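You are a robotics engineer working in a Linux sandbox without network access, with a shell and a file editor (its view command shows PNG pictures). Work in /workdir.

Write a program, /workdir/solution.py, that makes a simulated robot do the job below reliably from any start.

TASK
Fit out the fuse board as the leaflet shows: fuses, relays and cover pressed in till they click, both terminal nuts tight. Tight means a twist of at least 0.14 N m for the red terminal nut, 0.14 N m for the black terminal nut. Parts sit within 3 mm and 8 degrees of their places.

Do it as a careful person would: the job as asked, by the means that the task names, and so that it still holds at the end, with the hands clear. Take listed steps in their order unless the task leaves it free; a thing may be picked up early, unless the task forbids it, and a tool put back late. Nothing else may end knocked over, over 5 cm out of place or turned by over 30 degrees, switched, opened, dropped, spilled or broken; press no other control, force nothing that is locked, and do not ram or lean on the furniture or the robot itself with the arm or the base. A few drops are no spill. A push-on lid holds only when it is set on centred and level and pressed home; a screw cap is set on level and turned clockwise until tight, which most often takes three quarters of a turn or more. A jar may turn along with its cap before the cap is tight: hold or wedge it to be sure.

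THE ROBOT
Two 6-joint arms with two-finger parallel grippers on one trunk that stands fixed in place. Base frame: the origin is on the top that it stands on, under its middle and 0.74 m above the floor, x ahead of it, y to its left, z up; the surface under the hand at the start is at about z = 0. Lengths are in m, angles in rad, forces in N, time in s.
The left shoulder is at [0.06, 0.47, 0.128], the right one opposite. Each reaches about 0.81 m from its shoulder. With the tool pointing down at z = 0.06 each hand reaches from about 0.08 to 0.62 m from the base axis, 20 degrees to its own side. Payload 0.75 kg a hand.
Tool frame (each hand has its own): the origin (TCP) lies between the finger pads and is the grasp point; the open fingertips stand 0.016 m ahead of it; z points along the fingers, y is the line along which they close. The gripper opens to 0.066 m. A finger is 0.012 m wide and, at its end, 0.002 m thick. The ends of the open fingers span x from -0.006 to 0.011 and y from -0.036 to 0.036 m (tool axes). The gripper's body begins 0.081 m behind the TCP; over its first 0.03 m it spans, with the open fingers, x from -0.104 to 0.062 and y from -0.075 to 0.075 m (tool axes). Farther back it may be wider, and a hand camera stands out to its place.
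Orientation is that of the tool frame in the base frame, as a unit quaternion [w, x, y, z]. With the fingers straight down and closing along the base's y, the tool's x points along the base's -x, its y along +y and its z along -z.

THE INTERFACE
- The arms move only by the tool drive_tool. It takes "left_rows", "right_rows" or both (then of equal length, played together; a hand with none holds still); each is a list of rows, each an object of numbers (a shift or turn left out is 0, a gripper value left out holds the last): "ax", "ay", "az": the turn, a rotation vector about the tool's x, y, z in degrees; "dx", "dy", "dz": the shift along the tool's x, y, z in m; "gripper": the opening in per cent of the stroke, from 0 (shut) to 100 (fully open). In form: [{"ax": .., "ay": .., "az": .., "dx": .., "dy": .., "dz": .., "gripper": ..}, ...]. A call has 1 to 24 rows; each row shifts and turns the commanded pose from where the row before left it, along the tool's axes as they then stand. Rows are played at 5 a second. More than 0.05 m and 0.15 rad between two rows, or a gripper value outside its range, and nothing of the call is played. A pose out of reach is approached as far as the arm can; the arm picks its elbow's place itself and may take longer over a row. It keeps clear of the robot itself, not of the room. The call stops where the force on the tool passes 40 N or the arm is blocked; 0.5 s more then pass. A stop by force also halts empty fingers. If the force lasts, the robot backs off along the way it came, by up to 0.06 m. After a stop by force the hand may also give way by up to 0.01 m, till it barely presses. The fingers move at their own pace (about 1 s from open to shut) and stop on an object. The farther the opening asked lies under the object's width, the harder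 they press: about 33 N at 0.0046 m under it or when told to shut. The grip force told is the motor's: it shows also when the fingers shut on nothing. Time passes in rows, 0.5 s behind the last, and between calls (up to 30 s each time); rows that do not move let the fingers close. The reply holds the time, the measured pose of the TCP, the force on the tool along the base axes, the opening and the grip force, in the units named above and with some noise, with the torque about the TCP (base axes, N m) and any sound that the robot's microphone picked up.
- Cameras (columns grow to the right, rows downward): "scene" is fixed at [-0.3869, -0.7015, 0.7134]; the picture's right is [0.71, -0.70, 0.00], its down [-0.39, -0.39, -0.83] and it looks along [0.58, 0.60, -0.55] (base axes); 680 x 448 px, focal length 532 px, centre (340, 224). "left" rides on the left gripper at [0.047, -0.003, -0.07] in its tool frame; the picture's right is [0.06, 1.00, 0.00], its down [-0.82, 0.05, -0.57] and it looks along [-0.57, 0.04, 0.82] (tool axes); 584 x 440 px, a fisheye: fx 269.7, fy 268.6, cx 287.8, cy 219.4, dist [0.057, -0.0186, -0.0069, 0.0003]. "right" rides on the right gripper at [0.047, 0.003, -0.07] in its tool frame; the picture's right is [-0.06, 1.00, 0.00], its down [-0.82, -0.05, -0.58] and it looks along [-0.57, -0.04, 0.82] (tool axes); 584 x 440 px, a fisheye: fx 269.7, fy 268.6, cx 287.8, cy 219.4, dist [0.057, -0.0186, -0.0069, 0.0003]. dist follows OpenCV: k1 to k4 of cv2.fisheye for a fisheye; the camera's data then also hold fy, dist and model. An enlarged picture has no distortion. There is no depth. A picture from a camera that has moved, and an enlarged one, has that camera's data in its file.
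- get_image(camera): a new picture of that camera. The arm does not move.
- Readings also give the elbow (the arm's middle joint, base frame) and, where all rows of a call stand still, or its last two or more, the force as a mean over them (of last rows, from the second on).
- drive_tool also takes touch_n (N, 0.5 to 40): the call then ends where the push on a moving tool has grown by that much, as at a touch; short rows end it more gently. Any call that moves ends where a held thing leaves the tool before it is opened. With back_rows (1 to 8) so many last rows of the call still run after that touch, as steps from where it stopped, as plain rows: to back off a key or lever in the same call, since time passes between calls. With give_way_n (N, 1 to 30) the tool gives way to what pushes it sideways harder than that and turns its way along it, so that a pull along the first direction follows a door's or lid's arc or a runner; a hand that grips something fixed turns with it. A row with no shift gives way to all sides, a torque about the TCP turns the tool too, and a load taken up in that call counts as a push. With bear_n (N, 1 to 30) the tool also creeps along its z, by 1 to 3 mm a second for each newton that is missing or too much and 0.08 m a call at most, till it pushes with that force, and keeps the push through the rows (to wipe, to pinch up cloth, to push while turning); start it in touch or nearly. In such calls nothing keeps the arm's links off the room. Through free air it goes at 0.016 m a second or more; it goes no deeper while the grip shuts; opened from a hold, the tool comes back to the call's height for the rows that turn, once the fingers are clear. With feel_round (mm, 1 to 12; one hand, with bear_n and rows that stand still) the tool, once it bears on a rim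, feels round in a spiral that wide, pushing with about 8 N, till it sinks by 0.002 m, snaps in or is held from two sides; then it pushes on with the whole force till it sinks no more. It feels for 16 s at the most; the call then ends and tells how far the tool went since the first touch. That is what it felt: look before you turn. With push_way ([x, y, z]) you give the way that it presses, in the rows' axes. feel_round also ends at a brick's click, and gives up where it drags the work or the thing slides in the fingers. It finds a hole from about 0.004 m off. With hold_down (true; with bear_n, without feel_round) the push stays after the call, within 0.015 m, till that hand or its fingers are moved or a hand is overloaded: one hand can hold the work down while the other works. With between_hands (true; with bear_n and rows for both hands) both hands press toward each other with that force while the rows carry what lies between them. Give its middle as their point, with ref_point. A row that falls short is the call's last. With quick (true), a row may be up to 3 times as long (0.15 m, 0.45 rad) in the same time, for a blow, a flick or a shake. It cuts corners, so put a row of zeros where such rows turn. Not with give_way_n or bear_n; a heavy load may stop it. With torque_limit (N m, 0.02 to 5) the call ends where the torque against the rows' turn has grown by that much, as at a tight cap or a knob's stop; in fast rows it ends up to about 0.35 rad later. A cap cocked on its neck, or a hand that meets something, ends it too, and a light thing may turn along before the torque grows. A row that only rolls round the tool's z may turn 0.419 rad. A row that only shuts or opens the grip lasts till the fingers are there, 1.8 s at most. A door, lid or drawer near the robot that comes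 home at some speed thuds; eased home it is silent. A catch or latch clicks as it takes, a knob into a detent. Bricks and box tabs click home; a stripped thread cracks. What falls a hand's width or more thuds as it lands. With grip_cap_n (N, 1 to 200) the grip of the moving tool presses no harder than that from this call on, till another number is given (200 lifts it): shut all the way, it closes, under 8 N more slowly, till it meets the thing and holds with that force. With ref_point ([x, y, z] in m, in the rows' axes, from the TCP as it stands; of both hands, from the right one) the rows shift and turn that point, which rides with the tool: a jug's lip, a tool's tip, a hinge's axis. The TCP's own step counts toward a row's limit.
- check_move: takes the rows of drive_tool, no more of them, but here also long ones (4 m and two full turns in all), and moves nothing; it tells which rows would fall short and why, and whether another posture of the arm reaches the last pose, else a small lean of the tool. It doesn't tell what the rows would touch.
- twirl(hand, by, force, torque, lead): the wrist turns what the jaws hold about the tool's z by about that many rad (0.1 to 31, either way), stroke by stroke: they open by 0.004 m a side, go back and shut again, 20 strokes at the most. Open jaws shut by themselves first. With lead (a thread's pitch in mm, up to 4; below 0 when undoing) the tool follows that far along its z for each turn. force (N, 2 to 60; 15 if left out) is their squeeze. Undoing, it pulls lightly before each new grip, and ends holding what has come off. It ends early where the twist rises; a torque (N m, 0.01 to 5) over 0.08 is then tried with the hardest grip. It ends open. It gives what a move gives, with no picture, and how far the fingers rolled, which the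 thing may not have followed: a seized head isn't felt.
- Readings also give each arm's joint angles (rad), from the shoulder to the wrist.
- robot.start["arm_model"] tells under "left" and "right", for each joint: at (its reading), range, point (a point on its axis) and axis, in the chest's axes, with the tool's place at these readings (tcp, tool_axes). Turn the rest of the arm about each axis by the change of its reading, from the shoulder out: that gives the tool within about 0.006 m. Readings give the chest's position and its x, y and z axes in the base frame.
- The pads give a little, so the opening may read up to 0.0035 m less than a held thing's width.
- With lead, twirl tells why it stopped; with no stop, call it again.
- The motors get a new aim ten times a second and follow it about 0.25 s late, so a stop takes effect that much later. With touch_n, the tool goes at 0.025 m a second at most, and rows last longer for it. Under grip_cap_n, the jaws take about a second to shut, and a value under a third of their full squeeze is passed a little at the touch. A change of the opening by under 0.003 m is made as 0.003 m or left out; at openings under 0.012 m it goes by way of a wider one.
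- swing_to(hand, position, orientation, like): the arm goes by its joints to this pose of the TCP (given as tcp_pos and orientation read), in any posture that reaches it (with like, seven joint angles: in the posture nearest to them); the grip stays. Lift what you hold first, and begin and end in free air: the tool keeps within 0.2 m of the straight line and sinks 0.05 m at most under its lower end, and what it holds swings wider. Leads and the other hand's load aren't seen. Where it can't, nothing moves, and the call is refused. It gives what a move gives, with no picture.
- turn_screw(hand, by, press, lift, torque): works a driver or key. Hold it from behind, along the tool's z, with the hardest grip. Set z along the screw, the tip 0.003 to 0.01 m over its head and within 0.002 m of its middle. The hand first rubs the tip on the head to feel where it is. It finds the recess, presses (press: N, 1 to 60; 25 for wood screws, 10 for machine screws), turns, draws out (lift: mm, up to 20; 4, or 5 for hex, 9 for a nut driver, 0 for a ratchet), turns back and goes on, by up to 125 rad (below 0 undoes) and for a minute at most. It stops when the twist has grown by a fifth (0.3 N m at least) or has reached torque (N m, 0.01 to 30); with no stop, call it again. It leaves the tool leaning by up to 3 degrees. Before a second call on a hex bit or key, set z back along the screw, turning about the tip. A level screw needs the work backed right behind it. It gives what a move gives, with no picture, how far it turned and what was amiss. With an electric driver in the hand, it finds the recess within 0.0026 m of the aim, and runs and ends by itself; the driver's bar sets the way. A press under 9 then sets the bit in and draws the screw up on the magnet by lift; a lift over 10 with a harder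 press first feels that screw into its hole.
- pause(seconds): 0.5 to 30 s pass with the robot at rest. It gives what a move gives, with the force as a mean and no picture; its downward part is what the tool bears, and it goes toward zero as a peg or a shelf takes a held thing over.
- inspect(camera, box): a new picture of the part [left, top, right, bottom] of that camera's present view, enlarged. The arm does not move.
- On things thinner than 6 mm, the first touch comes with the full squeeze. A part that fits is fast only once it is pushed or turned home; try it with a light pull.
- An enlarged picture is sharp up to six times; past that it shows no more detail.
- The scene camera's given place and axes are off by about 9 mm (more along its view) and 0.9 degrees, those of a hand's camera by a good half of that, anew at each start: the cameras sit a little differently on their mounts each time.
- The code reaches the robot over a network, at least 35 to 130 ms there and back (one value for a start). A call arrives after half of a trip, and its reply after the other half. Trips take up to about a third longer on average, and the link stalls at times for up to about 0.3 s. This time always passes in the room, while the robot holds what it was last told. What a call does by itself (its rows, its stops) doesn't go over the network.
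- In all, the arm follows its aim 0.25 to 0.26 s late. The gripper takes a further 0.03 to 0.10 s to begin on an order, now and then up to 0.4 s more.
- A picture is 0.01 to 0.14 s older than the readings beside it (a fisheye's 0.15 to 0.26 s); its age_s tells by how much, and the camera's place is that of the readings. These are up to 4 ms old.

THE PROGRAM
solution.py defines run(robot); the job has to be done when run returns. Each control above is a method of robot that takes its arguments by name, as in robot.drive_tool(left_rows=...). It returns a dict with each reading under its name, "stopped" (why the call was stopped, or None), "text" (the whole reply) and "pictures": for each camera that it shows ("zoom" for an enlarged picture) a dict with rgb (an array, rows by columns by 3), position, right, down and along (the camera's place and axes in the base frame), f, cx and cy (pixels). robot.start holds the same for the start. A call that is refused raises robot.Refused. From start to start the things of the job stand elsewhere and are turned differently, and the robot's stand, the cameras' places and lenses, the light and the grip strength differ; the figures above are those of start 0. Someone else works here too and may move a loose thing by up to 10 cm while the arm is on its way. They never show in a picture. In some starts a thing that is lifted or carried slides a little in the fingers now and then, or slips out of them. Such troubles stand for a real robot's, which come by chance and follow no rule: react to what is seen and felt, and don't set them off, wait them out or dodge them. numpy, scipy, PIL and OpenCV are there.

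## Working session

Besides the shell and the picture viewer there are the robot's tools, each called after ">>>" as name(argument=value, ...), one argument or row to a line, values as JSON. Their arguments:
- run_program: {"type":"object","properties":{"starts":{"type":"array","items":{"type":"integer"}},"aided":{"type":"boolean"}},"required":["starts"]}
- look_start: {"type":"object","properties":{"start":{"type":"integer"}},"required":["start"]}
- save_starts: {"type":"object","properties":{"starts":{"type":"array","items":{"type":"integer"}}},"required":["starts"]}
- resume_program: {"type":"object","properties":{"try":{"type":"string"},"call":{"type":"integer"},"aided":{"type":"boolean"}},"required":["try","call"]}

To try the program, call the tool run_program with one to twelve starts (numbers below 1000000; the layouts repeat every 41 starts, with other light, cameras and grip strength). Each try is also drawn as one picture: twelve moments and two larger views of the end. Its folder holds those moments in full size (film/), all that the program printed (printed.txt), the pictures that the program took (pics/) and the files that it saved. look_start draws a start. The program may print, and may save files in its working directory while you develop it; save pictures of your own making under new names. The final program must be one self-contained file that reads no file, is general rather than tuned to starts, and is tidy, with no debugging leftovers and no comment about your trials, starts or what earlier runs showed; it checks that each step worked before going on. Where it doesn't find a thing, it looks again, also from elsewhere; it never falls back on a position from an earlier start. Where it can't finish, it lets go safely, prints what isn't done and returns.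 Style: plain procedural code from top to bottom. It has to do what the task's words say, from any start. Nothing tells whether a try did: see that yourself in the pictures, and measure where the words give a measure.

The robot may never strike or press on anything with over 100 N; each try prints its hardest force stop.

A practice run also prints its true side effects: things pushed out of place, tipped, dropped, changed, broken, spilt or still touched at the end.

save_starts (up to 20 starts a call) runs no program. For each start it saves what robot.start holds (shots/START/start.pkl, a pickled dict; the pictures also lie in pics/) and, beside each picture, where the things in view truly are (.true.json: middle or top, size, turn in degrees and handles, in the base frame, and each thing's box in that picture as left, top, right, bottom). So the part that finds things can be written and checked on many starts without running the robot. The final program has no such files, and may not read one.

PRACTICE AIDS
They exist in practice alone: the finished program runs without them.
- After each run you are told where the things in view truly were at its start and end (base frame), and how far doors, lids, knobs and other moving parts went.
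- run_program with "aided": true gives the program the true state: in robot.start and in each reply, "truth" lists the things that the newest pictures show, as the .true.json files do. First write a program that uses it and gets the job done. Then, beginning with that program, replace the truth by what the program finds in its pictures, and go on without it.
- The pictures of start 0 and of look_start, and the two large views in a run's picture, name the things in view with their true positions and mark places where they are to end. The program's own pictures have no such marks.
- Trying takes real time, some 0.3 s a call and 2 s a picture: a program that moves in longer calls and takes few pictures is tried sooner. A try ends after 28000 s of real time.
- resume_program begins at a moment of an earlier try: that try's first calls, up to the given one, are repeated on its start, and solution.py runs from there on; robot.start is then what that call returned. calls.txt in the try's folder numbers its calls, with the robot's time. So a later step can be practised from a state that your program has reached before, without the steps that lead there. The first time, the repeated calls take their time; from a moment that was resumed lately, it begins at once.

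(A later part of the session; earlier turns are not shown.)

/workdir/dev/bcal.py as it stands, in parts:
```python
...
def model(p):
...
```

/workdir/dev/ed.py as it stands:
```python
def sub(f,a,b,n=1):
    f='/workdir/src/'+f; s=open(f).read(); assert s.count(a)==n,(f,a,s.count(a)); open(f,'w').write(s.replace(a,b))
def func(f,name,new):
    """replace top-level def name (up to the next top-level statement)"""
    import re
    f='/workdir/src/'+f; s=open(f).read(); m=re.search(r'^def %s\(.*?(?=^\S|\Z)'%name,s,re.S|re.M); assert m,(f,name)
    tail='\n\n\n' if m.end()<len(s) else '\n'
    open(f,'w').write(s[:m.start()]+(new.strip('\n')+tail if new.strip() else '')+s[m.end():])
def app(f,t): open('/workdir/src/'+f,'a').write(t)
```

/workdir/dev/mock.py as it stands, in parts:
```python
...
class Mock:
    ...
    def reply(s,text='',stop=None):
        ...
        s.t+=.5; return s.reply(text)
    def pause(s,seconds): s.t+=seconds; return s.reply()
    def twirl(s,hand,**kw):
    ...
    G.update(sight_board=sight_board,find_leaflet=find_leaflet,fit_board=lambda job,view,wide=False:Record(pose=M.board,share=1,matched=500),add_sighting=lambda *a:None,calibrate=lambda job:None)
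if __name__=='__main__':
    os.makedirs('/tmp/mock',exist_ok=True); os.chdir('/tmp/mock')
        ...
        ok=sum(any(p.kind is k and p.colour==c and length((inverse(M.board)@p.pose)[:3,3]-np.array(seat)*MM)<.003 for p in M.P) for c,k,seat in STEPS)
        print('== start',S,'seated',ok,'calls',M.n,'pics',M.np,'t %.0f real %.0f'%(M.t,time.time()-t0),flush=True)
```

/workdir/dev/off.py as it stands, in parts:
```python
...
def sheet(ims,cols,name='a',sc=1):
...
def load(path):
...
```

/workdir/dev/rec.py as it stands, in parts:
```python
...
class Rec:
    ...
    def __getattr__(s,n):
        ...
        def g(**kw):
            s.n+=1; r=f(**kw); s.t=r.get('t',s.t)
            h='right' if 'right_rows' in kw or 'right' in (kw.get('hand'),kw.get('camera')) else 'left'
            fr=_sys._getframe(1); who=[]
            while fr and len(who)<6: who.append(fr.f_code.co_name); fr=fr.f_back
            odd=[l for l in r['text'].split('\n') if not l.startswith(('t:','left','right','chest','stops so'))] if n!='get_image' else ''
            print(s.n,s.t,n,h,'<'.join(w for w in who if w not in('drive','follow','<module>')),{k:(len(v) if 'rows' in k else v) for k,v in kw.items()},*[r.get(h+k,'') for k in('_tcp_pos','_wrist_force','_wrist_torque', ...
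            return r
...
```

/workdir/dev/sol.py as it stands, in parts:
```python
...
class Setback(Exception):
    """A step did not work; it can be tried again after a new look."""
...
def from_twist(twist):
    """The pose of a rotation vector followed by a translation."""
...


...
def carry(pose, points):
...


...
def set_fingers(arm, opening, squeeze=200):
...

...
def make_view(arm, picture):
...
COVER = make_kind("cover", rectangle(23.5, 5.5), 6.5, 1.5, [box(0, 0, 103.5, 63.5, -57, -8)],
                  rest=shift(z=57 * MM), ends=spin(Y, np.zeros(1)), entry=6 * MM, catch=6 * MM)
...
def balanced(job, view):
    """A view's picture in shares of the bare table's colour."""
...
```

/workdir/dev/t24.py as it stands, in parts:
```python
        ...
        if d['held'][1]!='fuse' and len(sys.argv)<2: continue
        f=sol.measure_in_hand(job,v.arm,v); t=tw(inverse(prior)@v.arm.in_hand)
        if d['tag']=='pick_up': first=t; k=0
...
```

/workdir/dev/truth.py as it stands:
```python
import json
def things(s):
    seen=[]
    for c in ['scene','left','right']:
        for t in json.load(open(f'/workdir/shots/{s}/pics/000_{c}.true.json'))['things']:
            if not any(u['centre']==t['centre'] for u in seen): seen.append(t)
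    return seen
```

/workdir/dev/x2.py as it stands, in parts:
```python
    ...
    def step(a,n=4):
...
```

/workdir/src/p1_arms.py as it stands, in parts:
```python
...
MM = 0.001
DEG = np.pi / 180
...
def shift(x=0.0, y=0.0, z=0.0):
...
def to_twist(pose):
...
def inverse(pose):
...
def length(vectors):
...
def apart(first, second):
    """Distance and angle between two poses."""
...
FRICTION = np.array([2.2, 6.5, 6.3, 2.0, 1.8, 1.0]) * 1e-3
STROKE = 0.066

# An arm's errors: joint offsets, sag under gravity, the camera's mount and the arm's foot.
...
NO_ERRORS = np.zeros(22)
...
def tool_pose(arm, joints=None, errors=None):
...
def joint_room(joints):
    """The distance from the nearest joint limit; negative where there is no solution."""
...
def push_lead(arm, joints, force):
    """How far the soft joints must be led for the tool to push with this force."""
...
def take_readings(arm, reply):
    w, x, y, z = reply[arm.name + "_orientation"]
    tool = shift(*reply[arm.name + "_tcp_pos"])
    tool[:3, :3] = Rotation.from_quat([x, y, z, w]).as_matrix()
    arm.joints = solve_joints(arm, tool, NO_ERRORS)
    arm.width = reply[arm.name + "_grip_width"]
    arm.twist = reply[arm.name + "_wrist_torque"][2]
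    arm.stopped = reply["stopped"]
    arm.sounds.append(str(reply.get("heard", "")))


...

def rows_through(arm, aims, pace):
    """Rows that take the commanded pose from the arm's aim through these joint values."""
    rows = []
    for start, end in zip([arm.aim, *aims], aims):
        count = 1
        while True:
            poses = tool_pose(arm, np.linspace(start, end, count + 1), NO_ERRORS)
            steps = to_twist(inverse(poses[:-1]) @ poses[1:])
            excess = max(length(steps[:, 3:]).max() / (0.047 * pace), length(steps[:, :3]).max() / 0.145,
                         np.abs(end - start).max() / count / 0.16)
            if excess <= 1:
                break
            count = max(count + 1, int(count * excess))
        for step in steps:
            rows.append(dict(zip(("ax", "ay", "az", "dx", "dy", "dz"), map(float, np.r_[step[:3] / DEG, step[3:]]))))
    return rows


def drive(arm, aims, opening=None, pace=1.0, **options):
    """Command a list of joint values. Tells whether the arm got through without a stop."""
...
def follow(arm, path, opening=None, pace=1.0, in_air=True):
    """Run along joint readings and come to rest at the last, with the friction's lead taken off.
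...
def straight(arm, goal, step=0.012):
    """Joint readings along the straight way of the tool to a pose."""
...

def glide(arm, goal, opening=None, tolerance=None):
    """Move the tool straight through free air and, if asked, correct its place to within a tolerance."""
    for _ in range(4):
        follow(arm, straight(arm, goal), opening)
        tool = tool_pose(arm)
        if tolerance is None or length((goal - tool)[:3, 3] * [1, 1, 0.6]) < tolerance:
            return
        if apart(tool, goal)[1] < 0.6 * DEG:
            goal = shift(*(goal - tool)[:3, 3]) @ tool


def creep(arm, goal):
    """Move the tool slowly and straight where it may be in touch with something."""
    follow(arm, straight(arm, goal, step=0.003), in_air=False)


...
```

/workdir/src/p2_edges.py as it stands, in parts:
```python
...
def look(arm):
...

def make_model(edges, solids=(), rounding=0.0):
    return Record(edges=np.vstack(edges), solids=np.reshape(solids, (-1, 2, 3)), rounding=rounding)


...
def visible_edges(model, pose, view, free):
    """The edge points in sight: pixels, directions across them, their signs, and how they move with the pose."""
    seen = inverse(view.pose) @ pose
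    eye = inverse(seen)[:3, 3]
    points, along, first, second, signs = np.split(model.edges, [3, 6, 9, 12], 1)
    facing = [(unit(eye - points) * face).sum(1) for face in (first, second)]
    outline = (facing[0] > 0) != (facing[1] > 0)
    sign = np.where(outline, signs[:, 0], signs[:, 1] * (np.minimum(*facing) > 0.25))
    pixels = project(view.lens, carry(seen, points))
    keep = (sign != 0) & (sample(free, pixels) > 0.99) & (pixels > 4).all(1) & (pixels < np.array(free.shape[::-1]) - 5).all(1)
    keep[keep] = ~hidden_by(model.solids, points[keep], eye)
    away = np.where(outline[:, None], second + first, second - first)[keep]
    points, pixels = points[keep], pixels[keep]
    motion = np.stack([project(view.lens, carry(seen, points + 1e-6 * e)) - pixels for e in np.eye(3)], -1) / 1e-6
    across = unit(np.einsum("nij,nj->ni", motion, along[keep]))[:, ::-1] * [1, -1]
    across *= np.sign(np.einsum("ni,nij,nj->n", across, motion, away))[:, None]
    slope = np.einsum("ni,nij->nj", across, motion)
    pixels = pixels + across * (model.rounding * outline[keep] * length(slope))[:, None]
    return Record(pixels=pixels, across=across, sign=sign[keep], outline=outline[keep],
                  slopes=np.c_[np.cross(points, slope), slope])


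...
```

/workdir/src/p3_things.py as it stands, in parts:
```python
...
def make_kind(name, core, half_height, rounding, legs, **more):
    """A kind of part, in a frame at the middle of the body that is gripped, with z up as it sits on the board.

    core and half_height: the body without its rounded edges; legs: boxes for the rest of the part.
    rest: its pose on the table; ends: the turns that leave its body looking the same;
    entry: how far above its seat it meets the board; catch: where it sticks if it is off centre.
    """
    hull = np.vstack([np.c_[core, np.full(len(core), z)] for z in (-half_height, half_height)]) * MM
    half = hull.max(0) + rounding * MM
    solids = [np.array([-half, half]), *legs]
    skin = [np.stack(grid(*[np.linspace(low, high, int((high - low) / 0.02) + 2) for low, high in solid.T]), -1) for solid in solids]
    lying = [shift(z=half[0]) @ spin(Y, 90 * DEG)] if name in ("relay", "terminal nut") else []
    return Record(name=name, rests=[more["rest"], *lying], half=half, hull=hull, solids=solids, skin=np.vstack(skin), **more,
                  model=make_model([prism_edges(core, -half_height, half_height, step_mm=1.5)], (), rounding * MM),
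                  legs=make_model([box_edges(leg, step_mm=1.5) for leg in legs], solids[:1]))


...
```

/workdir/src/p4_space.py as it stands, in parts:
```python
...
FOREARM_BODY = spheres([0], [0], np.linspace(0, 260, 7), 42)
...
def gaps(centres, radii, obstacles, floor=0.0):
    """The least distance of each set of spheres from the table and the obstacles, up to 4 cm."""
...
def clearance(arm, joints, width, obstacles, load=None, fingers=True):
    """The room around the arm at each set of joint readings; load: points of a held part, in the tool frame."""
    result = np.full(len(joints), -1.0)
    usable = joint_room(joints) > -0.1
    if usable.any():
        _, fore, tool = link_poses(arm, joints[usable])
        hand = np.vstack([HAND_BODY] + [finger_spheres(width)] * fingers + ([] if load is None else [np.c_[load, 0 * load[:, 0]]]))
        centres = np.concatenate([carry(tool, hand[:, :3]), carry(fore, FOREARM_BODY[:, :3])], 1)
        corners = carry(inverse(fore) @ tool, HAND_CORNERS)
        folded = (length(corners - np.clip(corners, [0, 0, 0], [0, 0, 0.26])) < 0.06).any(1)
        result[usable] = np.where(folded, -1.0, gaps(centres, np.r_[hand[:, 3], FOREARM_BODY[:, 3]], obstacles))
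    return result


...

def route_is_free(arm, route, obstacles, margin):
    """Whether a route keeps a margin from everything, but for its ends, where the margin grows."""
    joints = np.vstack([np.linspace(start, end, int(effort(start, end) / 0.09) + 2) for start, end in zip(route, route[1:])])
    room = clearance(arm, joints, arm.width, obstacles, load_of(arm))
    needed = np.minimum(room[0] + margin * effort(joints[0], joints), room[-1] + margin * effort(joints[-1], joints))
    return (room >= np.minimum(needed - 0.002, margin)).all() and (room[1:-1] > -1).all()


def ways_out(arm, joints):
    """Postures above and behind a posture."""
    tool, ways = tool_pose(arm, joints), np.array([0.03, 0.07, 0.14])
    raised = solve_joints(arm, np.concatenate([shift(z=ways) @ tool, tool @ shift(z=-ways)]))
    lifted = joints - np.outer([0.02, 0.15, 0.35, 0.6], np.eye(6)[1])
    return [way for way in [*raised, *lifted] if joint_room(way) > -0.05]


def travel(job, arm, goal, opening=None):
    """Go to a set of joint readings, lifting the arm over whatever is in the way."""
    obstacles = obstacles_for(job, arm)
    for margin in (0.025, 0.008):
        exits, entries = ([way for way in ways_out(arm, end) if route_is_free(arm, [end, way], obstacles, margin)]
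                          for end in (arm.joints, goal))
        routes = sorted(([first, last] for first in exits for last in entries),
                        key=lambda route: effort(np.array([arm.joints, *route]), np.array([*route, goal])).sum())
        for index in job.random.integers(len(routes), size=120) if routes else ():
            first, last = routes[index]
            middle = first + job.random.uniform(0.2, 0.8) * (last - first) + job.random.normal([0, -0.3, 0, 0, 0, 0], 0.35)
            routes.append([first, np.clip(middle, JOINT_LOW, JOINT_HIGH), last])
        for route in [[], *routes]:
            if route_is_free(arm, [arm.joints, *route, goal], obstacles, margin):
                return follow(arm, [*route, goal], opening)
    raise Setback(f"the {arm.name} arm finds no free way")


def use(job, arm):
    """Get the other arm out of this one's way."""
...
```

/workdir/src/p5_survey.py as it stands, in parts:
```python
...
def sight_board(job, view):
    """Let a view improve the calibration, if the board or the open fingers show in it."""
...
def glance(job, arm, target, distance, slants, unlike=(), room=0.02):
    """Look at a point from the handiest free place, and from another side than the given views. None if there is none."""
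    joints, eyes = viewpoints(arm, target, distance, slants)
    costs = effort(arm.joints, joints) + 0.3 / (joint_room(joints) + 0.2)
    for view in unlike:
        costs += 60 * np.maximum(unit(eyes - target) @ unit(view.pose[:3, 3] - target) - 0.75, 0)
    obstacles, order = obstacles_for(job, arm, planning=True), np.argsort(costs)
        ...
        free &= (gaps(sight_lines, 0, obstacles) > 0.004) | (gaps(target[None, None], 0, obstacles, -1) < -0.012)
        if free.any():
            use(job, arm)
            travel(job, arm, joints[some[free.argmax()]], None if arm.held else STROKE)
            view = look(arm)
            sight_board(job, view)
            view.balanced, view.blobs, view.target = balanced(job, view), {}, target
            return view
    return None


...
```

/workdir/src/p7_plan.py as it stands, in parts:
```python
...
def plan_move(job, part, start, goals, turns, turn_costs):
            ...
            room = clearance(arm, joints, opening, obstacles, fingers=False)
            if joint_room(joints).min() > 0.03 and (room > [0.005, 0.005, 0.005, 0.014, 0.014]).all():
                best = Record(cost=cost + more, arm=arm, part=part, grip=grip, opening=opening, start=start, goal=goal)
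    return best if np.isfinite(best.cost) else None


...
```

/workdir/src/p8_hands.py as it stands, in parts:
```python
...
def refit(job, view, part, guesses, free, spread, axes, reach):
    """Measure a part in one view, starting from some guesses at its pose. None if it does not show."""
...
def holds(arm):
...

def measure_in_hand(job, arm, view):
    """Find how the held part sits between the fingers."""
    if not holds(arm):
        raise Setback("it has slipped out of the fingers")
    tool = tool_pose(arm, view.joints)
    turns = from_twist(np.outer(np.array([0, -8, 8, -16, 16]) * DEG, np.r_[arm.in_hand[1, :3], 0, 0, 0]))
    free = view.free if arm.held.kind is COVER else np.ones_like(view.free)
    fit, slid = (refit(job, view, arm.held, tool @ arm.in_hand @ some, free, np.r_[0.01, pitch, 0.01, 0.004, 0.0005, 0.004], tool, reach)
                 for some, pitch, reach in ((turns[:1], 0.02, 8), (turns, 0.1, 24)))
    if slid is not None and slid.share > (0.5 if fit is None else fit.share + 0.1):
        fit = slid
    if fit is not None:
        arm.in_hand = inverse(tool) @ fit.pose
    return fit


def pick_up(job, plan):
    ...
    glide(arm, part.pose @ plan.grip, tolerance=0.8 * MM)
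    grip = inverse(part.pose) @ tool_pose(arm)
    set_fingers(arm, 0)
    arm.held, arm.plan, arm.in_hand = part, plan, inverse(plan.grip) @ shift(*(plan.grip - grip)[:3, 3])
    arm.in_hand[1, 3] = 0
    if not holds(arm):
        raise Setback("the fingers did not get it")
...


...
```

```bash
cd /workdir/dev; cat > e1.py <<'E'
from ed import *
f='p1_arms.py'
sub(f,'''    arm.stopped = reply["stopped"]
''','''    arm.bearing = reply[arm.name + "_wrist_force"][2]
    arm.stopped = reply["stopped"] or ("out of reach" if "out of reach" in reply["text"] else None)
''')
func(f,'rows_through','''
def steps_along(arm, path):
    poses = tool_pose(arm, path, NO_ERRORS)
    return to_twist(inverse(poses[:-1]) @ poses[1:])


def as_rows(steps):
    return [dict(zip(("ax", "ay", "az", "dx", "dy", "dz"), map(float, np.r_[step[:3] / DEG, step[3:]]))) for step in steps]


def rows_through(arm, aims, pace):
    """Rows that take the commanded pose from the arm's aim through these joint values."""
    rows = []
    for start, end in zip([arm.aim, *aims], aims):
        count = 1
        while True:
            steps = steps_along(arm, np.linspace(start, end, count + 1))
            excess = max(length(steps[:, 3:]).max() / (0.047 * pace), length(steps[:, :3]).max() / 0.145,
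                         np.abs(end - start).max() / count / 0.16)
            if excess <= 1:
                break
            count = max(count + 1, int(count * excess))
        rows += as_rows(steps)
    return rows


def allowed(arm, route):
    """Whether the robot lets the arm run through these joint values: it keeps a bent arm well off its own foot."""
    if max(joints[2] for joints in route) < 2.1:
        return True
    legs = [np.linspace(start, end, 24 // len(route) + 1)[1:] for start, end in zip([arm.aim, *route], route)]
    rows = as_rows(steps_along(arm, np.vstack([arm.aim, *legs])))
    try:
        return "fall short" not in arm.robot.check_move(**{arm.name + "_rows": rows})["text"]
    except arm.robot.Refused:
        return False
''')
func(f,'glide','''
def glide(arm, goal, opening=None, tolerance=None):
    """Move the tool straight and, if asked, correct its place to within a tolerance unless it bears on something."""
    for _ in range(4):
        follow(arm, straight(arm, goal), opening)
        tool = tool_pose(arm)
        if tolerance is None or length((goal - tool)[:3, 3] * [1, 1, 0.6]) < tolerance:
            return
        if arm.bearing > 8:
            drive(arm, [arm.aim + push_lead(arm, arm.joints, np.array([0, 0, arm.bearing]))])
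            arm.aim = arm.joints
            return
        if apart(tool, goal)[1] < 0.6 * DEG:
            goal = shift(*(goal - tool)[:3, 3]) @ tool
''')
f='p4_space.py'
sub(f,'''        folded = (length(corners - np.clip(corners, [0, 0, 0], [0, 0, 0.26])) < 0.06).any(1)
        result[usable] = np.where(folded, -1.0, gaps(centres, np.r_[hand[:, 3], FOREARM_BODY[:, 3]], obstacles))
''','''        off_forearm = 2 * (length(corners - np.clip(corners, [0, 0, 0], [0, 0, 0.26])).min(1) - 0.055)
        result[usable] = np.minimum(off_forearm, gaps(centres, np.r_[hand[:, 3], FOREARM_BODY[:, 3]], obstacles))
''')
sub(f,'''    return [way for way in [*raised, *lifted] if joint_room(way) > -0.05]''',
'''    return [way for way in [*raised, *lifted, joints - 0.25 * np.eye(6)[4]] if joint_room(way) > -0.05]''')
sub(f,'for margin in (0.025, 0.008):','for margin in (0.025, 0.008, 0.002):')
sub(f,'''obstacles, margin):
                return follow''','''obstacles, margin) and allowed(arm, [*route, goal]):
                return follow''')
f='p5_survey.py'
sub(f,'''        if free.any():
            use(job, arm)
            travel(job, arm, joints[some[free.argmax()]], None if arm.held else STROKE)
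            view = look(arm)
            sight_board(job, view)
            view.balanced, view.blobs, view.target = balanced(job, view), {}, target
            return view
''','''        for goal in joints[some[free]]:
            if allowed(arm, [arm.rest, goal + ELBOW_SLACK]):
                use(job, arm)
                travel(job, arm, goal, None if arm.held else STROKE)
                view = look(arm)
                sight_board(job, view)
                view.balanced, view.blobs, view.target = balanced(job, view), {}, target
                return view
''')
sub('p1_arms.py','STROKE = 0.066\n','ELBOW_SLACK = np.array([0, 0, 0.015, 0, 0, 0])\nSTROKE = 0.066\n')
sub('p7_plan.py','''            if joint_room(joints).min() > 0.03 and (room > [0.005, 0.005, 0.005, 0.014, 0.014]).all():
''','''            if (joint_room(joints).min() > 0.03 and (room > [0.005, 0.005, 0.005, 0.014, 0.014]).all()
                    and allowed(arm, [arm.rest, *joints[[1, 0, 2]] + ELBOW_SLACK])
                    and allowed(arm, [arm.rest, *joints[[4, 3]] + ELBOW_SLACK])):
''')
f='p2_edges.py'
sub(f,'''def make_model(edges, solids=(), rounding=0.0):
    return Record(edges=np.vstack(edges), solids=np.reshape(solids, (-1, 2, 3)), rounding=rounding)''',
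'''def make_model(edges, solids=(), rounding=0.0, grazing=0.0):
    """grazing: a face seen at less than this slope mirrors its surroundings, so that its outline is not used."""
    return Record(edges=np.vstack(edges), solids=np.reshape(solids, (-1, 2, 3)), rounding=rounding, grazing=grazing)''')
sub(f,'''np.where(outline, signs[:, 0], signs''','''np.where(outline, signs[:, 0] * (np.maximum(*facing) > model.grazing), signs''')
sub('p3_things.py','''step_mm=1.5)], (), rounding * MM),''','''step_mm=1.5)], (), rounding * MM, 0.4 * (name == "fuse")),''')
E
python3 e1.py; python3 build.py lib; python3 t24.py all
python3 - <<'E'
s=open('/workdir/dev/rec.py').read()
s=s.replace("""if not l.startswith(('t:','left','right','chest','stops so'))]""","""if not l.startswith(('t:','left_','right_','left joints','right joints','chest','stops so'))]""")
open('/workdir/dev/rec.py','w').write(s)
E
```

```text
030_start3 284 ('green', 'fuse') [ 0.2  13.23  0.25  0.05  0.09 -0.27]
030_start3 286 ('green', 'fuse') [ 0.27 12.34  0.29 -0.04  0.08 -0.2 ]
030_start10 403 ('green', 'fuse') [  0.   -16.95   0.3    0.25   0.07   0.01]
030_start10 461 ('green', 'fuse') [ -0.02 -16.92  -0.01   0.33   0.15   0.02]
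030_start13 290 ('green', 'fuse') [ 0.76 14.75  0.19  1.71  1.28 -2.19]
030_start13 428 ('green', 'fuse') [-0.12 14.21 -0.06  1.77  0.01 -2.63]
030_start13 655 ('black', 'relay') [-0.89  8.38  1.04 -2.49  0.04  2.53]
(('black', 'relay'), 'line_up') 6 mean [ 0.83  0.31 -0.16  0.2 ] sd [3.   0.76 0.74 0.29]
(('black', 'relay'), 'pick_up') 3 mean [ 0.49 -0.79  0.6   0.77] sd [0.41 0.39 0.63 0.07]
(('black', 'terminal nut'), 'line_up') 6 mean [ 0.14 -0.01 -0.04  1.  ] sd [0.2  0.04 0.07 0.  ]
(('black', 'terminal nut'), 'pick_up') 3 mean [-0.14  0.3   0.02  0.95] sd [0.2  0.28 0.21 0.04]
(('blue', 'fuse'), 'line_up') 6 mean [ 0.05 -0.01  1.09  0.97] sd [0.06 0.09 0.76 0.04]
(('blue', 'fuse'), 'pick_up') 4 mean [ 0.01  0.29 -0.04  0.89] sd [0.06 0.22 1.   0.12]
(('blue', 'fuse'), 'set_down') 1 mean [-0.15  0.18 -0.04  0.93] sd [0. 0. 0. 0.]
(('clear', 'cover'), 'line_up') 6 mean [ 0.2  -0.15  0.16  0.76] sd [0.21 0.44 0.51 0.04]
(('clear', 'cover'), 'pick_up') 3 mean [0.01 0.24 0.19 0.87] sd [0.02 0.73 0.44 0.01]
(('cream', 'relay'), 'line_up') 6 mean [-0.52  0.15  0.26  0.8 ] sd [0.36 0.1  1.15 0.09]
(('cream', 'relay'), 'pick_up') 3 mean [-1.01  0.55 -0.34  0.81] sd [0.26 0.32 1.13 0.05]
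(('green', 'fuse'), 'line_up') 26 mean [ 0.43 -0.13  0.54  0.97] sd [8.74 0.31 0.68 0.04]
(('green', 'fuse'), 'pick_up') 19 mean [ 0.4   0.49 -0.5   0.75] sd [7.84 0.76 1.37 0.12]
(('green', 'fuse'), 'set_down') 6 mean [-0.05 -0.23  0.09  0.78] sd [0.4  0.29 0.23 0.11]
(('orange', 'fuse'), 'line_up') 12 mean [-0.08  0.09  0.87  1.  ] sd [0.26 0.08 0.61 0.  ]
(('orange', 'fuse'), 'pick_up') 9 mean [-0.06 -0.12 -0.25  0.95] sd [0.29 0.88 1.02 0.05]
(('orange', 'fuse'), 'set_down') 3 mean [0.22 0.16 0.05 1.  ] sd [0.34 0.09 0.08 0.  ]
(('red', 'fuse'), 'line_up') 6 mean [0.03 0.05 0.92 0.99] sd [0.02 0.03 0.32 0.01]
(('red', 'fuse'), 'pick_up') 4 mean [-0.08 -0.27 -0.16  0.94] sd [0.13 0.31 1.01 0.07]
(('red', 'fuse'), 'set_down') 1 mean [-0.51  1.07 -0.76  0.9 ] sd [0. 0. 0. 0.]
(('red', 'terminal nut'), 'line_up') 6 mean [-0.    0.01 -0.    1.  ] sd [0.   0.02 0.06 0.  ]
(('red', 'terminal nut'), 'pick_up') 3 mean [ 0.    0.18 -0.1   0.98] sd [0.   0.21 0.18 0.02]
(('yellow', 'fuse'), 'line_up') 12 mean [ 0.29 -0.41  0.8   0.98] sd [0.63 0.98 0.39 0.03]
(('yellow', 'fuse'), 'pick_up') 8 mean [ 0.03  0.14 -0.29  0.95] sd [0.07 0.38 0.94 0.05]
(('yellow', 'fuse'), 'set_down') 2 mean [ 0.03  0.48 -0.28  1.  ] sd [0.05 0.43 0.21 0.  ]
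```

```bash
cd /workdir/dev; cat > e2.py <<'E'
from ed import *
f='p8_hands.py'
func(f,'measure_in_hand','''
def measure_in_hand(job, arm, view):
    """Find how the held part sits between the fingers; it is taken to have turned only where nothing else fits."""
    if not holds(arm):
        raise Setback("it has slipped out of the fingers")
    tool, cover = tool_pose(arm, view.joints), arm.held.kind is COVER
    guesses = tool @ arm.in_hand @ from_twist(np.outer(np.array([0, -8, 8, -16, 16]) * DEG, np.r_[arm.in_hand[1, :3], 0, 0, 0]))
    free = view.free if cover else np.ones_like(view.free)
    for count, pitch, reach, share in ((1, 0.02 if cover else 0.004, 12, 0.55), (5, 0.05, 28, 0.7)):
        fit = refit(job, view, arm.held, guesses[:count], free, np.r_[0.01, pitch, 0.01, 0.004, 0.0005, 0.004], tool, reach)
        if fit is not None and fit.share > share:
            arm.in_hand = inverse(tool) @ fit.pose
            return fit
    return None
''')
sub(f,'''    grip = inverse(part.pose) @ tool_pose(arm)
    set_fingers(arm, 0)
''','''    grip = inverse(part.pose) @ tool_pose(arm)
    if apart(grip, plan.grip)[0] > 0.005:
        raise Setback("the hand does not get there")
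    set_fingers(arm, 0)
''')
s=open('mock.py').read()
s=s.replace("    def pause(s","""    def check_move(s,left_rows=None,right_rows=None):
        a=s.A['left' if left_rows else 'right']; T=getattr(a,'cmd',a.pose); s.nc=getattr(s,'nc',0)+1; assert len(left_rows or right_rows)<=24
        for r in left_rows or right_rows:
            T=T@from_twist(np.array([r.get(k,0) for k in('ax','ay','az','dx','dy','dz')])*np.repeat([DEG,1],3))
            W=carry(shift(-.06,-.47*a.side)@T,np.array([[0,.034,-.078],[0,0,-.078],[0,-.034,-.078],[0,.035,-.015],[0,-.035,-.015]]))
            if (length(W-np.clip(W,[0,0,-1],[0,0,.042]))<[.156,.156,.156,.133,.133]).any(): return dict(text='would fall short')
        return dict(text='every row is in reach')
    def pause(s""")
open('mock.py','w').write(s)
s=open('rec.py').read()
s=s.replace("if n!='get_image' else ''","if n!='get_image' else ''\n            if n=='check_move': odd=r['text'][:150]")
open('rec.py','w').write(s)
E
python3 e2.py; python3 build.py lib; python3 t24.py all | grep -v "set_down\|nut"; python3 build.py rec.py xd.py
```

```text
030_start10 403 ('green', 'fuse') [ -0.   -16.25   0.29   0.12   0.09   0.15]
(('black', 'relay'), 'line_up') 6 mean [-0.45  0.59 -0.26  0.1 ] sd [0.42 0.4  0.65 0.22]
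(('black', 'relay'), 'pick_up') 3 mean [ 0.59 -0.81  0.63  0.77] sd [0.51 0.42 0.63 0.07]
(('blue', 'fuse'), 'line_up') 6 mean [0.   0.01 1.05 0.98] sd [0.   0.09 0.74 0.03]
(('blue', 'fuse'), 'pick_up') 4 mean [ 0.    0.28 -0.02  0.9 ] sd [0.   0.22 0.97 0.13]
(('clear', 'cover'), 'line_up') 6 mean [ 0.2  -0.15  0.16  0.76] sd [0.21 0.44 0.51 0.04]
(('clear', 'cover'), 'pick_up') 3 mean [0.01 0.24 0.19 0.87] sd [0.02 0.73 0.44 0.01]
(('cream', 'relay'), 'line_up') 6 mean [-0.16  0.15  0.25  0.77] sd [0.16 0.11 1.16 0.08]
(('cream', 'relay'), 'pick_up') 3 mean [-0.65  0.57 -0.22  0.8 ] sd [0.31 0.34 1.13 0.05]
(('green', 'fuse'), 'line_up') 26 mean [1.23 0.23 0.13 0.97] sd [4.34 0.52 1.19 0.04]
(('green', 'fuse'), 'pick_up') 19 mean [-0.85  0.26 -0.18  0.66] sd [3.63 0.56 1.21 0.26]
(('orange', 'fuse'), 'line_up') 12 mean [-0.    0.08  0.89  1.  ] sd [0.   0.07 0.59 0.  ]
(('orange', 'fuse'), 'pick_up') 9 mean [ 0.   -0.11 -0.25  0.95] sd [0.01 0.88 1.01 0.05]
(('red', 'fuse'), 'line_up') 6 mean [0.   0.05 0.92 0.99] sd [0.   0.03 0.31 0.01]
(('red', 'fuse'), 'pick_up') 4 mean [-0.   -0.27 -0.17  0.93] sd [0.01 0.31 1.02 0.07]
(('yellow', 'fuse'), 'line_up') 12 mean [ 0.35 -0.41  0.8   0.98] sd [0.77 0.99 0.35 0.03]
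(('yellow', 'fuse'), 'pick_up') 8 mean [ 0.    0.14 -0.28  0.95] sd [0.   0.39 0.94 0.05]
1774 lines
```

>>> run_program(
  starts=[4,23,35,7],
)

```text
start 4: the simulator could not run this start; take another

start 23: the simulator could not run this start; take another

start 35: the simulator could not run this start; take another

start 7: the simulator could not run this start; take another
```

```bash
cd /workdir; ls -lt runs | head -6; ls runs/033* 2>/dev/null | head -30; df -h /workdir /tmp | cat; free -m; python3 -c "import ast;ast.parse(open('solution.py').read())"; du -sh runs
```

```text
total 188
drwxr-xr-x 4 agent agent 4096 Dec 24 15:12 033_start23
drwxr-xr-x 4 agent agent 4096 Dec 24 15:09 033_start7
drwxr-xr-x 4 agent agent 4096 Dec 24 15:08 033_start4
drwxr-xr-x 4 agent agent 4096 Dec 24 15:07 033_start35
drwxr-xr-x 4 agent agent 4096 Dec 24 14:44 032_start3
runs/033_start23:
ck118.pkl
ck151.pkl
ck159.pkl
ck213.pkl
ck270.pkl
ck302.pkl
ck357.pkl
ck387.pkl
ck417.pkl
ck445.pkl
ck488.pkl
log.txt
pics
printed.txt
solution.py

runs/033_start35:
ck115.pkl
ck218.pkl
ck275.pkl
ck300.pkl
ck343.pkl
ck377.pkl
ck402.pkl
ck41.pkl
ck426.pkl
ck453.pkl
ck88.pkl
log.txt
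Filesystem      Size  Used Avail Use% Mounted on
/dev/vda        252G  4.1G   78G   6% /
/dev/vda        252G  4.1G   78G   6% /
               total        used        free      shared  buff/cache   available
Mem:            3984         297        3757          13         108        3687
Swap:              0           0           0
1.5G	runs
```

```bash
cd /workdir/runs; for s in 4 23 35 7; do echo == $s; ls -l --time-style=full-iso 033_start$s/{log.txt,printed.txt,solution.py} | cut -c25-; tail -3 033_start$s/log.txt | cut -c1-220; tail -4 033_start$s/printed.txt | cut -c1-200; grep -c check_move 033_start$s/log.txt; done; ps aux --sort=-%mem | head -8 | cut -c1-200; dmesg 2>/dev/null | tail -5
```

```text
== 4
 69259 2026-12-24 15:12:46.435873372 +0000 033_start4/log.txt
 10641 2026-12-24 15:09:08.241866042 +0000 033_start4/printed.txt
 89898 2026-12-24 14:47:51.658518974 +0000 033_start4/solution.py
501 904.3 drive_tool right glide<grip_nut<screw_down<fit_part {'right_rows': 3} [0.2714, -0.1558, 0.0491] [-0.2, -1.5, -2.4] [0.19, -0.05, -0.05] 0.0365 []
502 905.4 drive_tool right set_fingers<grip_nut<screw_down<fit_part<g<<lambda> {'right_rows': 1, 'grip_cap_n': 200} [0.2712, -0.1555, 0.0492] [0.3, -0.3, -0.6] [-0.16, -0.02, 0.08] 0.0238 []
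503 910.8 drive_tool right roll_to<screw_down<fit_part<g<<lambda> {'right_rows': 24, 'torque_limit': 0.12} [0.2716, -0.1553, 0.0487] [-0.8, -0.4, -2.4] [0.11, -0.15, 0.04] 0.0238 []
    inhand 456@766 1.0 [ 0.    0.   -0.    0.01  0.02 -0.02]
    board [0. 0. 0.]
    lined 457@767 [-0.12 -0.06  0.05 -0.15 -0.48 15.59] 10 
    crept 458@768 [-0.53  0.01  0.16 -1.86 -1.82  6.45] 10 
58
== 23
 63278 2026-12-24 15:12:34.159873923 +0000 033_start23/log.txt
  7313 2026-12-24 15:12:34.563873905 +0000 033_start23/printed.txt
 89898 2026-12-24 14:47:51.057737207 +0000 033_start23/solution.py
490 849.9 get_image left look<look<glance<look_at<examine<g {'camera': 'left'}     
491 853.0 drive_tool left travel<glance<look_at<examine {'left_rows': 11} [0.2619, 0.2648, 0.098] [1.3, -2.3, -0.3] [-0.04, 0.04, 0.05] 0.0659 []
492 853.0 get_image left look<look<glance<look_at<examine<g {'camera': 'left'}     
  RECOVER 488@848
CK 488 
PART 5 green fuse 488@848
  exam 492@853 (array([253.44, 299.19,  21.85]), 'zaxis', array([-0.31, -0.93, -0.21]), 'sure', 0.06)
160
== 35
 73461 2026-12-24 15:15:48.007865218 +0000 033_start35/log.txt
  9859 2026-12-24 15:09:06.236556539 +0000 033_start35/printed.txt
 89898 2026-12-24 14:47:53.380997948 +0000 033_start35/solution.py
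542 920.0 drive_tool right glide<grip_nut<screw_down<fit_part {'right_rows': 3} [0.326, -0.1121, 0.0462] [3.4, 4.8, 1.2] [-0.11, 0.18, 0.01] 0.0357 []
543 921.0 drive_tool right set_fingers<grip_nut<screw_down<fit_part<g<<lambda> {'right_rows': 1, 'grip_cap_n': 200} [0.326, -0.112, 0.0462] [2.2, 4.1, 3.1] [-0.19, 0.07, 0.0] 0.0239 []
544 926.4 drive_tool right roll_to<screw_down<fit_part<g<<lambda> {'right_rows': 24, 'torque_limit': 0.12} [0.3239, -0.1129, 0.0457] [1.3, 2.0, 3.4] [-0.07, 0.14, 0.05] 0.0239 []
    inhand 489@769 0.95 [-0.    0.   -0.   -0.04  0.16 -0.23]
    board [0. 0. 0.]
    lined 492@773 [ 0.04  0.07  0.13 -0.17 -0.27 15.45] 10 
    crept 493@775 [ 0.23 -0.1   0.04 -0.28  0.18  6.16] 10 
87
== 7
 65980 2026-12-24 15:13:43.831870795 +0000 033_start7/log.txt
  9596 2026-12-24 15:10:36.143879223 +0000 033_start7/printed.txt
 89898 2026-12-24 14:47:53.594683349 +0000 033_start7/solution.py
478 930.0 drive_tool right glide<grip_nut<screw_down<fit_part {'right_rows': 3} [0.2757, -0.1678, 0.0507] [0.0, -0.1, -1.1] [0.03, -0.14, 0.02] 0.0362 []
479 931.2 drive_tool right glide<grip_nut<screw_down<fit_part {'right_rows': 3} [0.2763, -0.1671, 0.0515] [-3.8, -4.3, -2.6] [0.16, -0.22, 0.03] 0.0362 []
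480 932.3 drive_tool right set_fingers<grip_nut<screw_down<fit_part<g<<lambda> {'right_rows': 1, 'grip_cap_n': 200} [0.2758, -0.1667, 0.0516] [-0.2, -1.6, -0.5] [0.07, 0.09, -0.03] 0.0238 []
    inhand 447@835 1.0 [-0.    0.    0.   -0.02  0.03  0.04]
    board [-0.  0.  0.]
    lined 450@839 [ 0.09  0.04 -0.   -0.07  0.06 15.53] 10 
    crept 451@841 [-0.14 -0.05 -0.13  0.23 -1.55  6.35] 10 
71
USER       PID %CPU %MEM    VSZ   RSS TTY      STAT START   TIME COMMAND
root         1  0.3  0.3  66276 13556 ?        S<Ll 10:03   1:17 /process_api --firecracker-init --addr 0.0.0.0:2024 --max-ws-buffer-size 32768 --block-local-connections --log-vsock-port 5002 --contro
agent     5988  0.0  0.1   7112  4212 ?        R    15:47   0:00 ps aux --sort=-%mem
agent      447  0.0  0.0   5988  3464 ?        Ss   10:03   0:00 bash /dev/fd/3
agent     5990  0.0  0.0   7696  3388 ?        S    15:47   0:00 cut -c1-200
agent     5989  0.0  0.0   7696  3320 ?        S    15:47   0:00 head -8
agent     5957  0.0  0.0   5988  3200 ?        S    15:47   0:00 bash /dev/fd/3
```

```bash
cd /workdir/runs; cat > ../dev/brief.py <<'E'
import sys,re
for d in sys.argv[1:]:
    print('==',d)
    for l in open(f'/workdir/runs/{d}/printed.txt'):
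        l=l.rstrip(); w=l.split()
        if not w: continue
        if w[0]=='PART': print('\n'+' '.join(w[1:]),end=' ')
        elif w[0]=='stage': print('stage(cpu%s)'%w[-1],end=' ')
        elif w[0]=='pick': print(w[2][0]+w[4],end=' ')
        elif w[0]=='felt': print('felt',end=' ')
        elif w[0]=='twist': print('twist',w[-1],end=' ')
        elif w[0]=='search': print('search',l.split('missing')[1],end=' ')
        elif w[0]=='inhand':
            v=[float(x) for x in l.split('[')[1].split(']')[0].split()]
            if abs(v[1])>3 or max(map(abs,v[3:]))>2.5: print('SLID',w[1],w[2],[round(x) for x in v],end=' ')
        elif w[0] not in('CK','exam','refit','board','lined','crept','pressed','RECOVER'): print('\n   ',l[:170],end=' ')
    print()
E
python3 ../dev/brief.py 033_start4 033_start23 033_start35 033_start7; grep -h "out of reach" 033*/log.txt | cut -c1-80,150-330
```

```text
== 033_start4
search  [] 
0 blue fuse 36@81 l5.2 
    Setback with the blue fuse: it is not where it was. 
0 blue fuse 42@94 l5.2 felt 
1 red fuse 67@142 stage(cpu5) l5.3 l5.8 felt 
2 orange fuse 111@226 stage(cpu5) l3.6 l5.5 
3 green fuse 158@299 l5.3 
4 yellow fuse 184@341 stage(cpu11) l3.7 l6.0 felt 
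5 green fuse 226@422 l10.8 felt 
6 yellow fuse 249@464 stage(cpu4) l3.8 l5.9 felt 
7 orange fuse 320@538 r5.6 felt felt 
8 cream relay 371@629 l3.5 felt 
9 black relay 404@691 l3.2 felt 
10 black terminal nut 431@736 r2.8 
== 033_start23
search  ['blackterminal nut'] 
0 blue fuse 118@286 l4.2 felt 
1 red fuse 151@341 r6.5 
    Setback with the red fuse: it is not where it was. 
1 red fuse 159@362 stage(cpu35) r3.6 r5.3 felt 
2 orange fuse 213@480 stage(cpu13) l3.6 l5.5 felt 
3 green fuse 270@573 l5.5 
4 yellow fuse 302@614 stage(cpu14) l3.6 l5.7 
5 green fuse 357@697 stage(cpu22) l6.7 
    Setback with the green fuse: the left arm was stopped: stopped in row 3 (left hand): the force on the tool passed its limit at 57 N (the readings are from after the stop) 
5 green fuse 387@741 stage(cpu16) l7.0 
    Setback with the green fuse: the left arm was stopped: stopped in row 3 (left hand): the force on the tool passed its limit at 55 N (the readings are from after the stop) 
5 green fuse 417@773 stage(cpu15) l7.0 
    Setback with the green fuse: the left arm was stopped: stopped in row 3 (left hand): the force on the tool passed its limit at 57 N (the readings are from after the stop) 
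5 green fuse 445@805 stage(cpu27) l6.7 
    Setback with the green fuse: the left arm was stopped: stopped in row 3 (left hand): the force on the tool passed its limit at 62 N (the readings are from after the stop) 
5 green fuse 488@848 
== 033_start35
search  [] 
0 blue fuse 41@99 stage(cpu6) l7.1 l4.8 felt 
1 red fuse 88@183 l8.8 felt 
2 orange fuse 115@226 stage(cpu4) l4.1 l5.6 felt 
3 green fuse 218@305 stage(cpu5) l3.7 l5.5 SLID 263@372 1.0 [0, 0, 0, 1, 0, -4] 
4 yellow fuse 275@387 l7.1 
5 green fuse 300@431 stage(cpu9) l3.6 r6.1 felt 
6 yellow fuse 343@521 l6.4 
7 orange fuse 377@572 l11.5 SLID 389@593 1.0 [0, 0, -1, 2, 0, -6] 
8 cream relay 402@614 l2.6 felt 
9 black relay 426@659 l3.4 SLID 443@683 0.78 [0, 0, 0, 1, 0, -3] felt 
10 black terminal nut 453@710 stage(cpu1) l2.2 SLID 464@730 0.55 [0, 0, 0, 3, 2, 3] r2.1 
== 033_start7
search  [] 
0 blue fuse 38@80 stage(cpu32) 
    Setback with the blue fuse: the fingers cannot get at it. 
0 blue fuse 43@93 stage(cpu18) r4.1 r5.3 felt 
1 red fuse 89@218 stage(cpu13) l4.2 l5.6 felt 
2 orange fuse 132@326 r10.5 felt 
3 green fuse 160@387 l5.9 felt 
4 yellow fuse 193@442 l6.1 felt 
5 green fuse 220@492 stage(cpu5) l4.1 l6.2 felt 
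6 yellow fuse 317@585 l6.7 felt 
7 orange fuse 347@638 l11.5 felt 
8 cream relay 377@700 l2.8 SLID 391@723 0.74 [1, -1, 0, 1, 0, -5] felt 
9 black relay 401@744 search  [] r1.8 felt 
10 black terminal nut 425@792 search  [] r10.9 
```

```bash
cd /workdir/dev; ls /tmp/boards.pkl; /usr/bin/time -v python3 mock.py 4 2>&1 | grep -E "== start|Maximum res|Elapsed|Setback|Error" || (time python3 mock.py 4 | tail -3)
```

```text
/tmp/boards.pkl
The fuse board is fitted out.
END t 866.4000000000487 calls 580 pics 110 {'thud': 0, 'pop': 0, 'crack': 0, 'left the tool': 0, 'snap': 11}
== start 4 seated 13 calls 390 pics 110 t 866 real 78
real	1m18.679s
user	1m17.628s
sys	0m0.930s
```

```bash
cd /workdir/dev; sed -i "s/'t %.0f real %.0f'%(M.t,time.time()-t0)/'t %.0f real %.0f MB %d checks %d'%(M.t,time.time()-t0,__import__('resource').getrusage(0).ru_maxrss\/1024,getattr(M,'nc',0))/" mock.py; (python3 mock.py 23 | tail -2 > /tmp/m23.txt &) ; cat > pv.py <<'E'
"""pv.py RUN n n ... (two numbers with a dash: range): contact sheet of the program's pictures, by call number. -z: zoom on the fingers"""
from off import *
import sys,json
def pics(run):
    L=[l.split() for l in open(f'/workdir/runs/{run}/log.txt') if ' get_image ' in l]
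    F=sorted((f for f in glob.glob(f'/workdir/runs/{run}/pics/*.png') if not f.split('/')[-1].startswith('000')),key=lambda f:int(f.split('/')[-1].split('_')[0]))
    return {int(l[0]):(f,l[4].split('<')[2]) for l,f in zip(L,F[-len(L):] if len(F)>len(L)+1 else F)}
def view_of(run,n,job):
    f,_=pics(run)[n]; pic=json.load(open(f[:-4]+'.json')); pic['rgb']=cv2.imread(f)[...,::-1]; arm=job.arms['right' in f]
    w=[l for l in open(f'/workdir/runs/{run}/log.txt') if ' drive_tool '+arm.name in l and int(l.split()[0])<n][-1]
    arm.width=float(w.split('] ')[3].split()[0]); v=make_view(arm,pic); arm.joints=v.joints; v.balanced=balanced(job,v); v.blobs={}; return v
if __name__=='__main__':
    ims=[]; z='-z' in sys.argv
    for a in sys.argv[1:]:
        if a=='-z': continue
        if 'start' in a: P=pics(a); continue
        lo,hi=(int(x) for x in (a.split('-')*2)[:2])
        for n in P:
            if lo<=n<=hi:
                im=(255*(cv2.imread(P[n][0])/255)**.6).astype(np.uint8)
                im=cv2.resize(im[70:240,180:405],None,fx=1.6,fy=1.6,interpolation=cv2.INTER_CUBIC) if z else im[:340,52:532].copy()
                cv2.putText(im,f"{n} {P[n][1]}",(5,20),0,.6,(0,255,255),2); ims.append(im)
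    sheet(ims,4 if z else 3)
E
python3 pv.py -z 033_start4 41 033_start23 158 033_start35 260-266 386-392 440-446 461-464 033_start7 388-394; grep -A12 "PART 0" ../runs/033_start4/printed.txt | head -14; grep -B3 -A5 -E "inhand (263|389|443)@" ../runs/033_start35/printed.txt
```

```text
PART 0 blue fuse 36@81
  exam 40@89 (array([396.74, 155.55,   5.06]), 'zaxis', array([-0.72, -0.69, -0.  ]), 'sure', 0.09)
  pick 40@89 left cost 5.2 [  -0.   -132.01   -0.     14.64    0.      5.11] 0.041
Setback with the blue fuse: it is not where it was.
  RECOVER 42@94
CK 42 
PART 0 blue fuse 42@94
  exam 48@102 (array([456.4 , 142.82,   4.82]), 'zaxis', array([-0.69, -0.72, -0.  ]), 'sure', 0.12)
  pick 48@102 left cost 5.2 [  -0.   -135.01   -0.     14.71    0.      8.34] 0.041
    inhand 56@116 0.64 [-0.13 -0.   -0.21  0.21  0.11  1.22]
    refit [-0.34  0.01 -0.29 -0.15 -0.46 -1.46] w 0.0278
    inhand 58@121 1.0 [ 0.12 -0.    0.24 -0.34  0.1   0.05]
    inhand 60@122 0.96 [-0.   -0.   -0.01 -0.03 -0.05 -0.08]
    board [1.44 0.46 1.34]
  pick 250@348 left cost 5.5 [171.2   -0.    55.63 -14.44   0.     9.66] 0.041
    inhand 259@364 0.72 [-0.03 -0.    0.24 -0.14  0.03 -0.32]
    refit [-0.35 -0.    0.09  0.29  0.37  1.2 ] w 0.0279
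    inhand 263@372 1.0 [-0.   -0.   -0.01  0.55 -0.02 -4.38]
    inhand 265@374 1.0 [-0.   -0.   -0.04  0.02 -0.01 -0.14]
    board [-0.94 -0.47  0.16]
    lined 268@377 [ 0.34 -0.21  0.15 -0.25  0.88 14.65] 3 
    crept 269@379 [-0.24 -0.13  0.15  0.52  0.03  8.27] 3 
    pressed 273@384 [-0.22 -0.1   0.22 -0.13 -0.03 -1.6 ] 4 
--
PART 7 orange fuse 377@572
  exam 381@578 (array([338.32, 363.8 ,   9.22]), 'zaxis', array([ 0.62,  0.75, -0.24]), 'sure', 0.15)
  pick 381@578 left cost 11.5 [164.45  -0.    73.22 -16.09   0.    12.47] 0.041
    inhand 389@593 1.0 [ 0.28 -0.   -0.75  1.64  0.28 -6.49]
    refit [ 0.76  0.36 -0.31 -0.65  0.62  3.64] w 0.0276
    inhand 392@602 0.84 [ 0.16 -0.   -0.29 -0.57 -0.18  1.81]
    inhand 394@604 0.92 [ 0.04 -0.   -0.13  0.27  0.1  -0.67]
    board [-0.44  0.27  0.72]
    lined 395@605 [-0.01 -0.19  0.03 -0.18  0.03 15.01] 7 
--
  pick 431@667 left cost 3.4 [  -0.   -160.01   -0.      7.71    0.     12.41] 0.034
    inhand 440@678 0.77 [-0.14 -0.64  0.29  0.78 -0.08 -0.9 ]
    refit [-0.01  0.03 -0.11 -0.4  -0.93  0.46] w 0.0208
    inhand 443@683 0.78 [ 0.4  -0.48 -0.04  0.64  0.12 -3.01]
    inhand 445@684 0.82 [ 0.14 -0.33 -0.05 -0.   -0.1  -1.04]
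    board [-0.38 -0.61 -0.36]
    lined 449@689 [ 0.4  -0.39  0.07  0.79  0.41 17.29] 9 
    crept 450@692 [ 0.01 -0.08 -0.03  1.58  0.27  2.58] 9 
    felt 451@707 [-1.77  4.18  1.72  1.01  0.46 -1.76] 10 stopped in row 2 (left hand): it sank and bears again, or is
```

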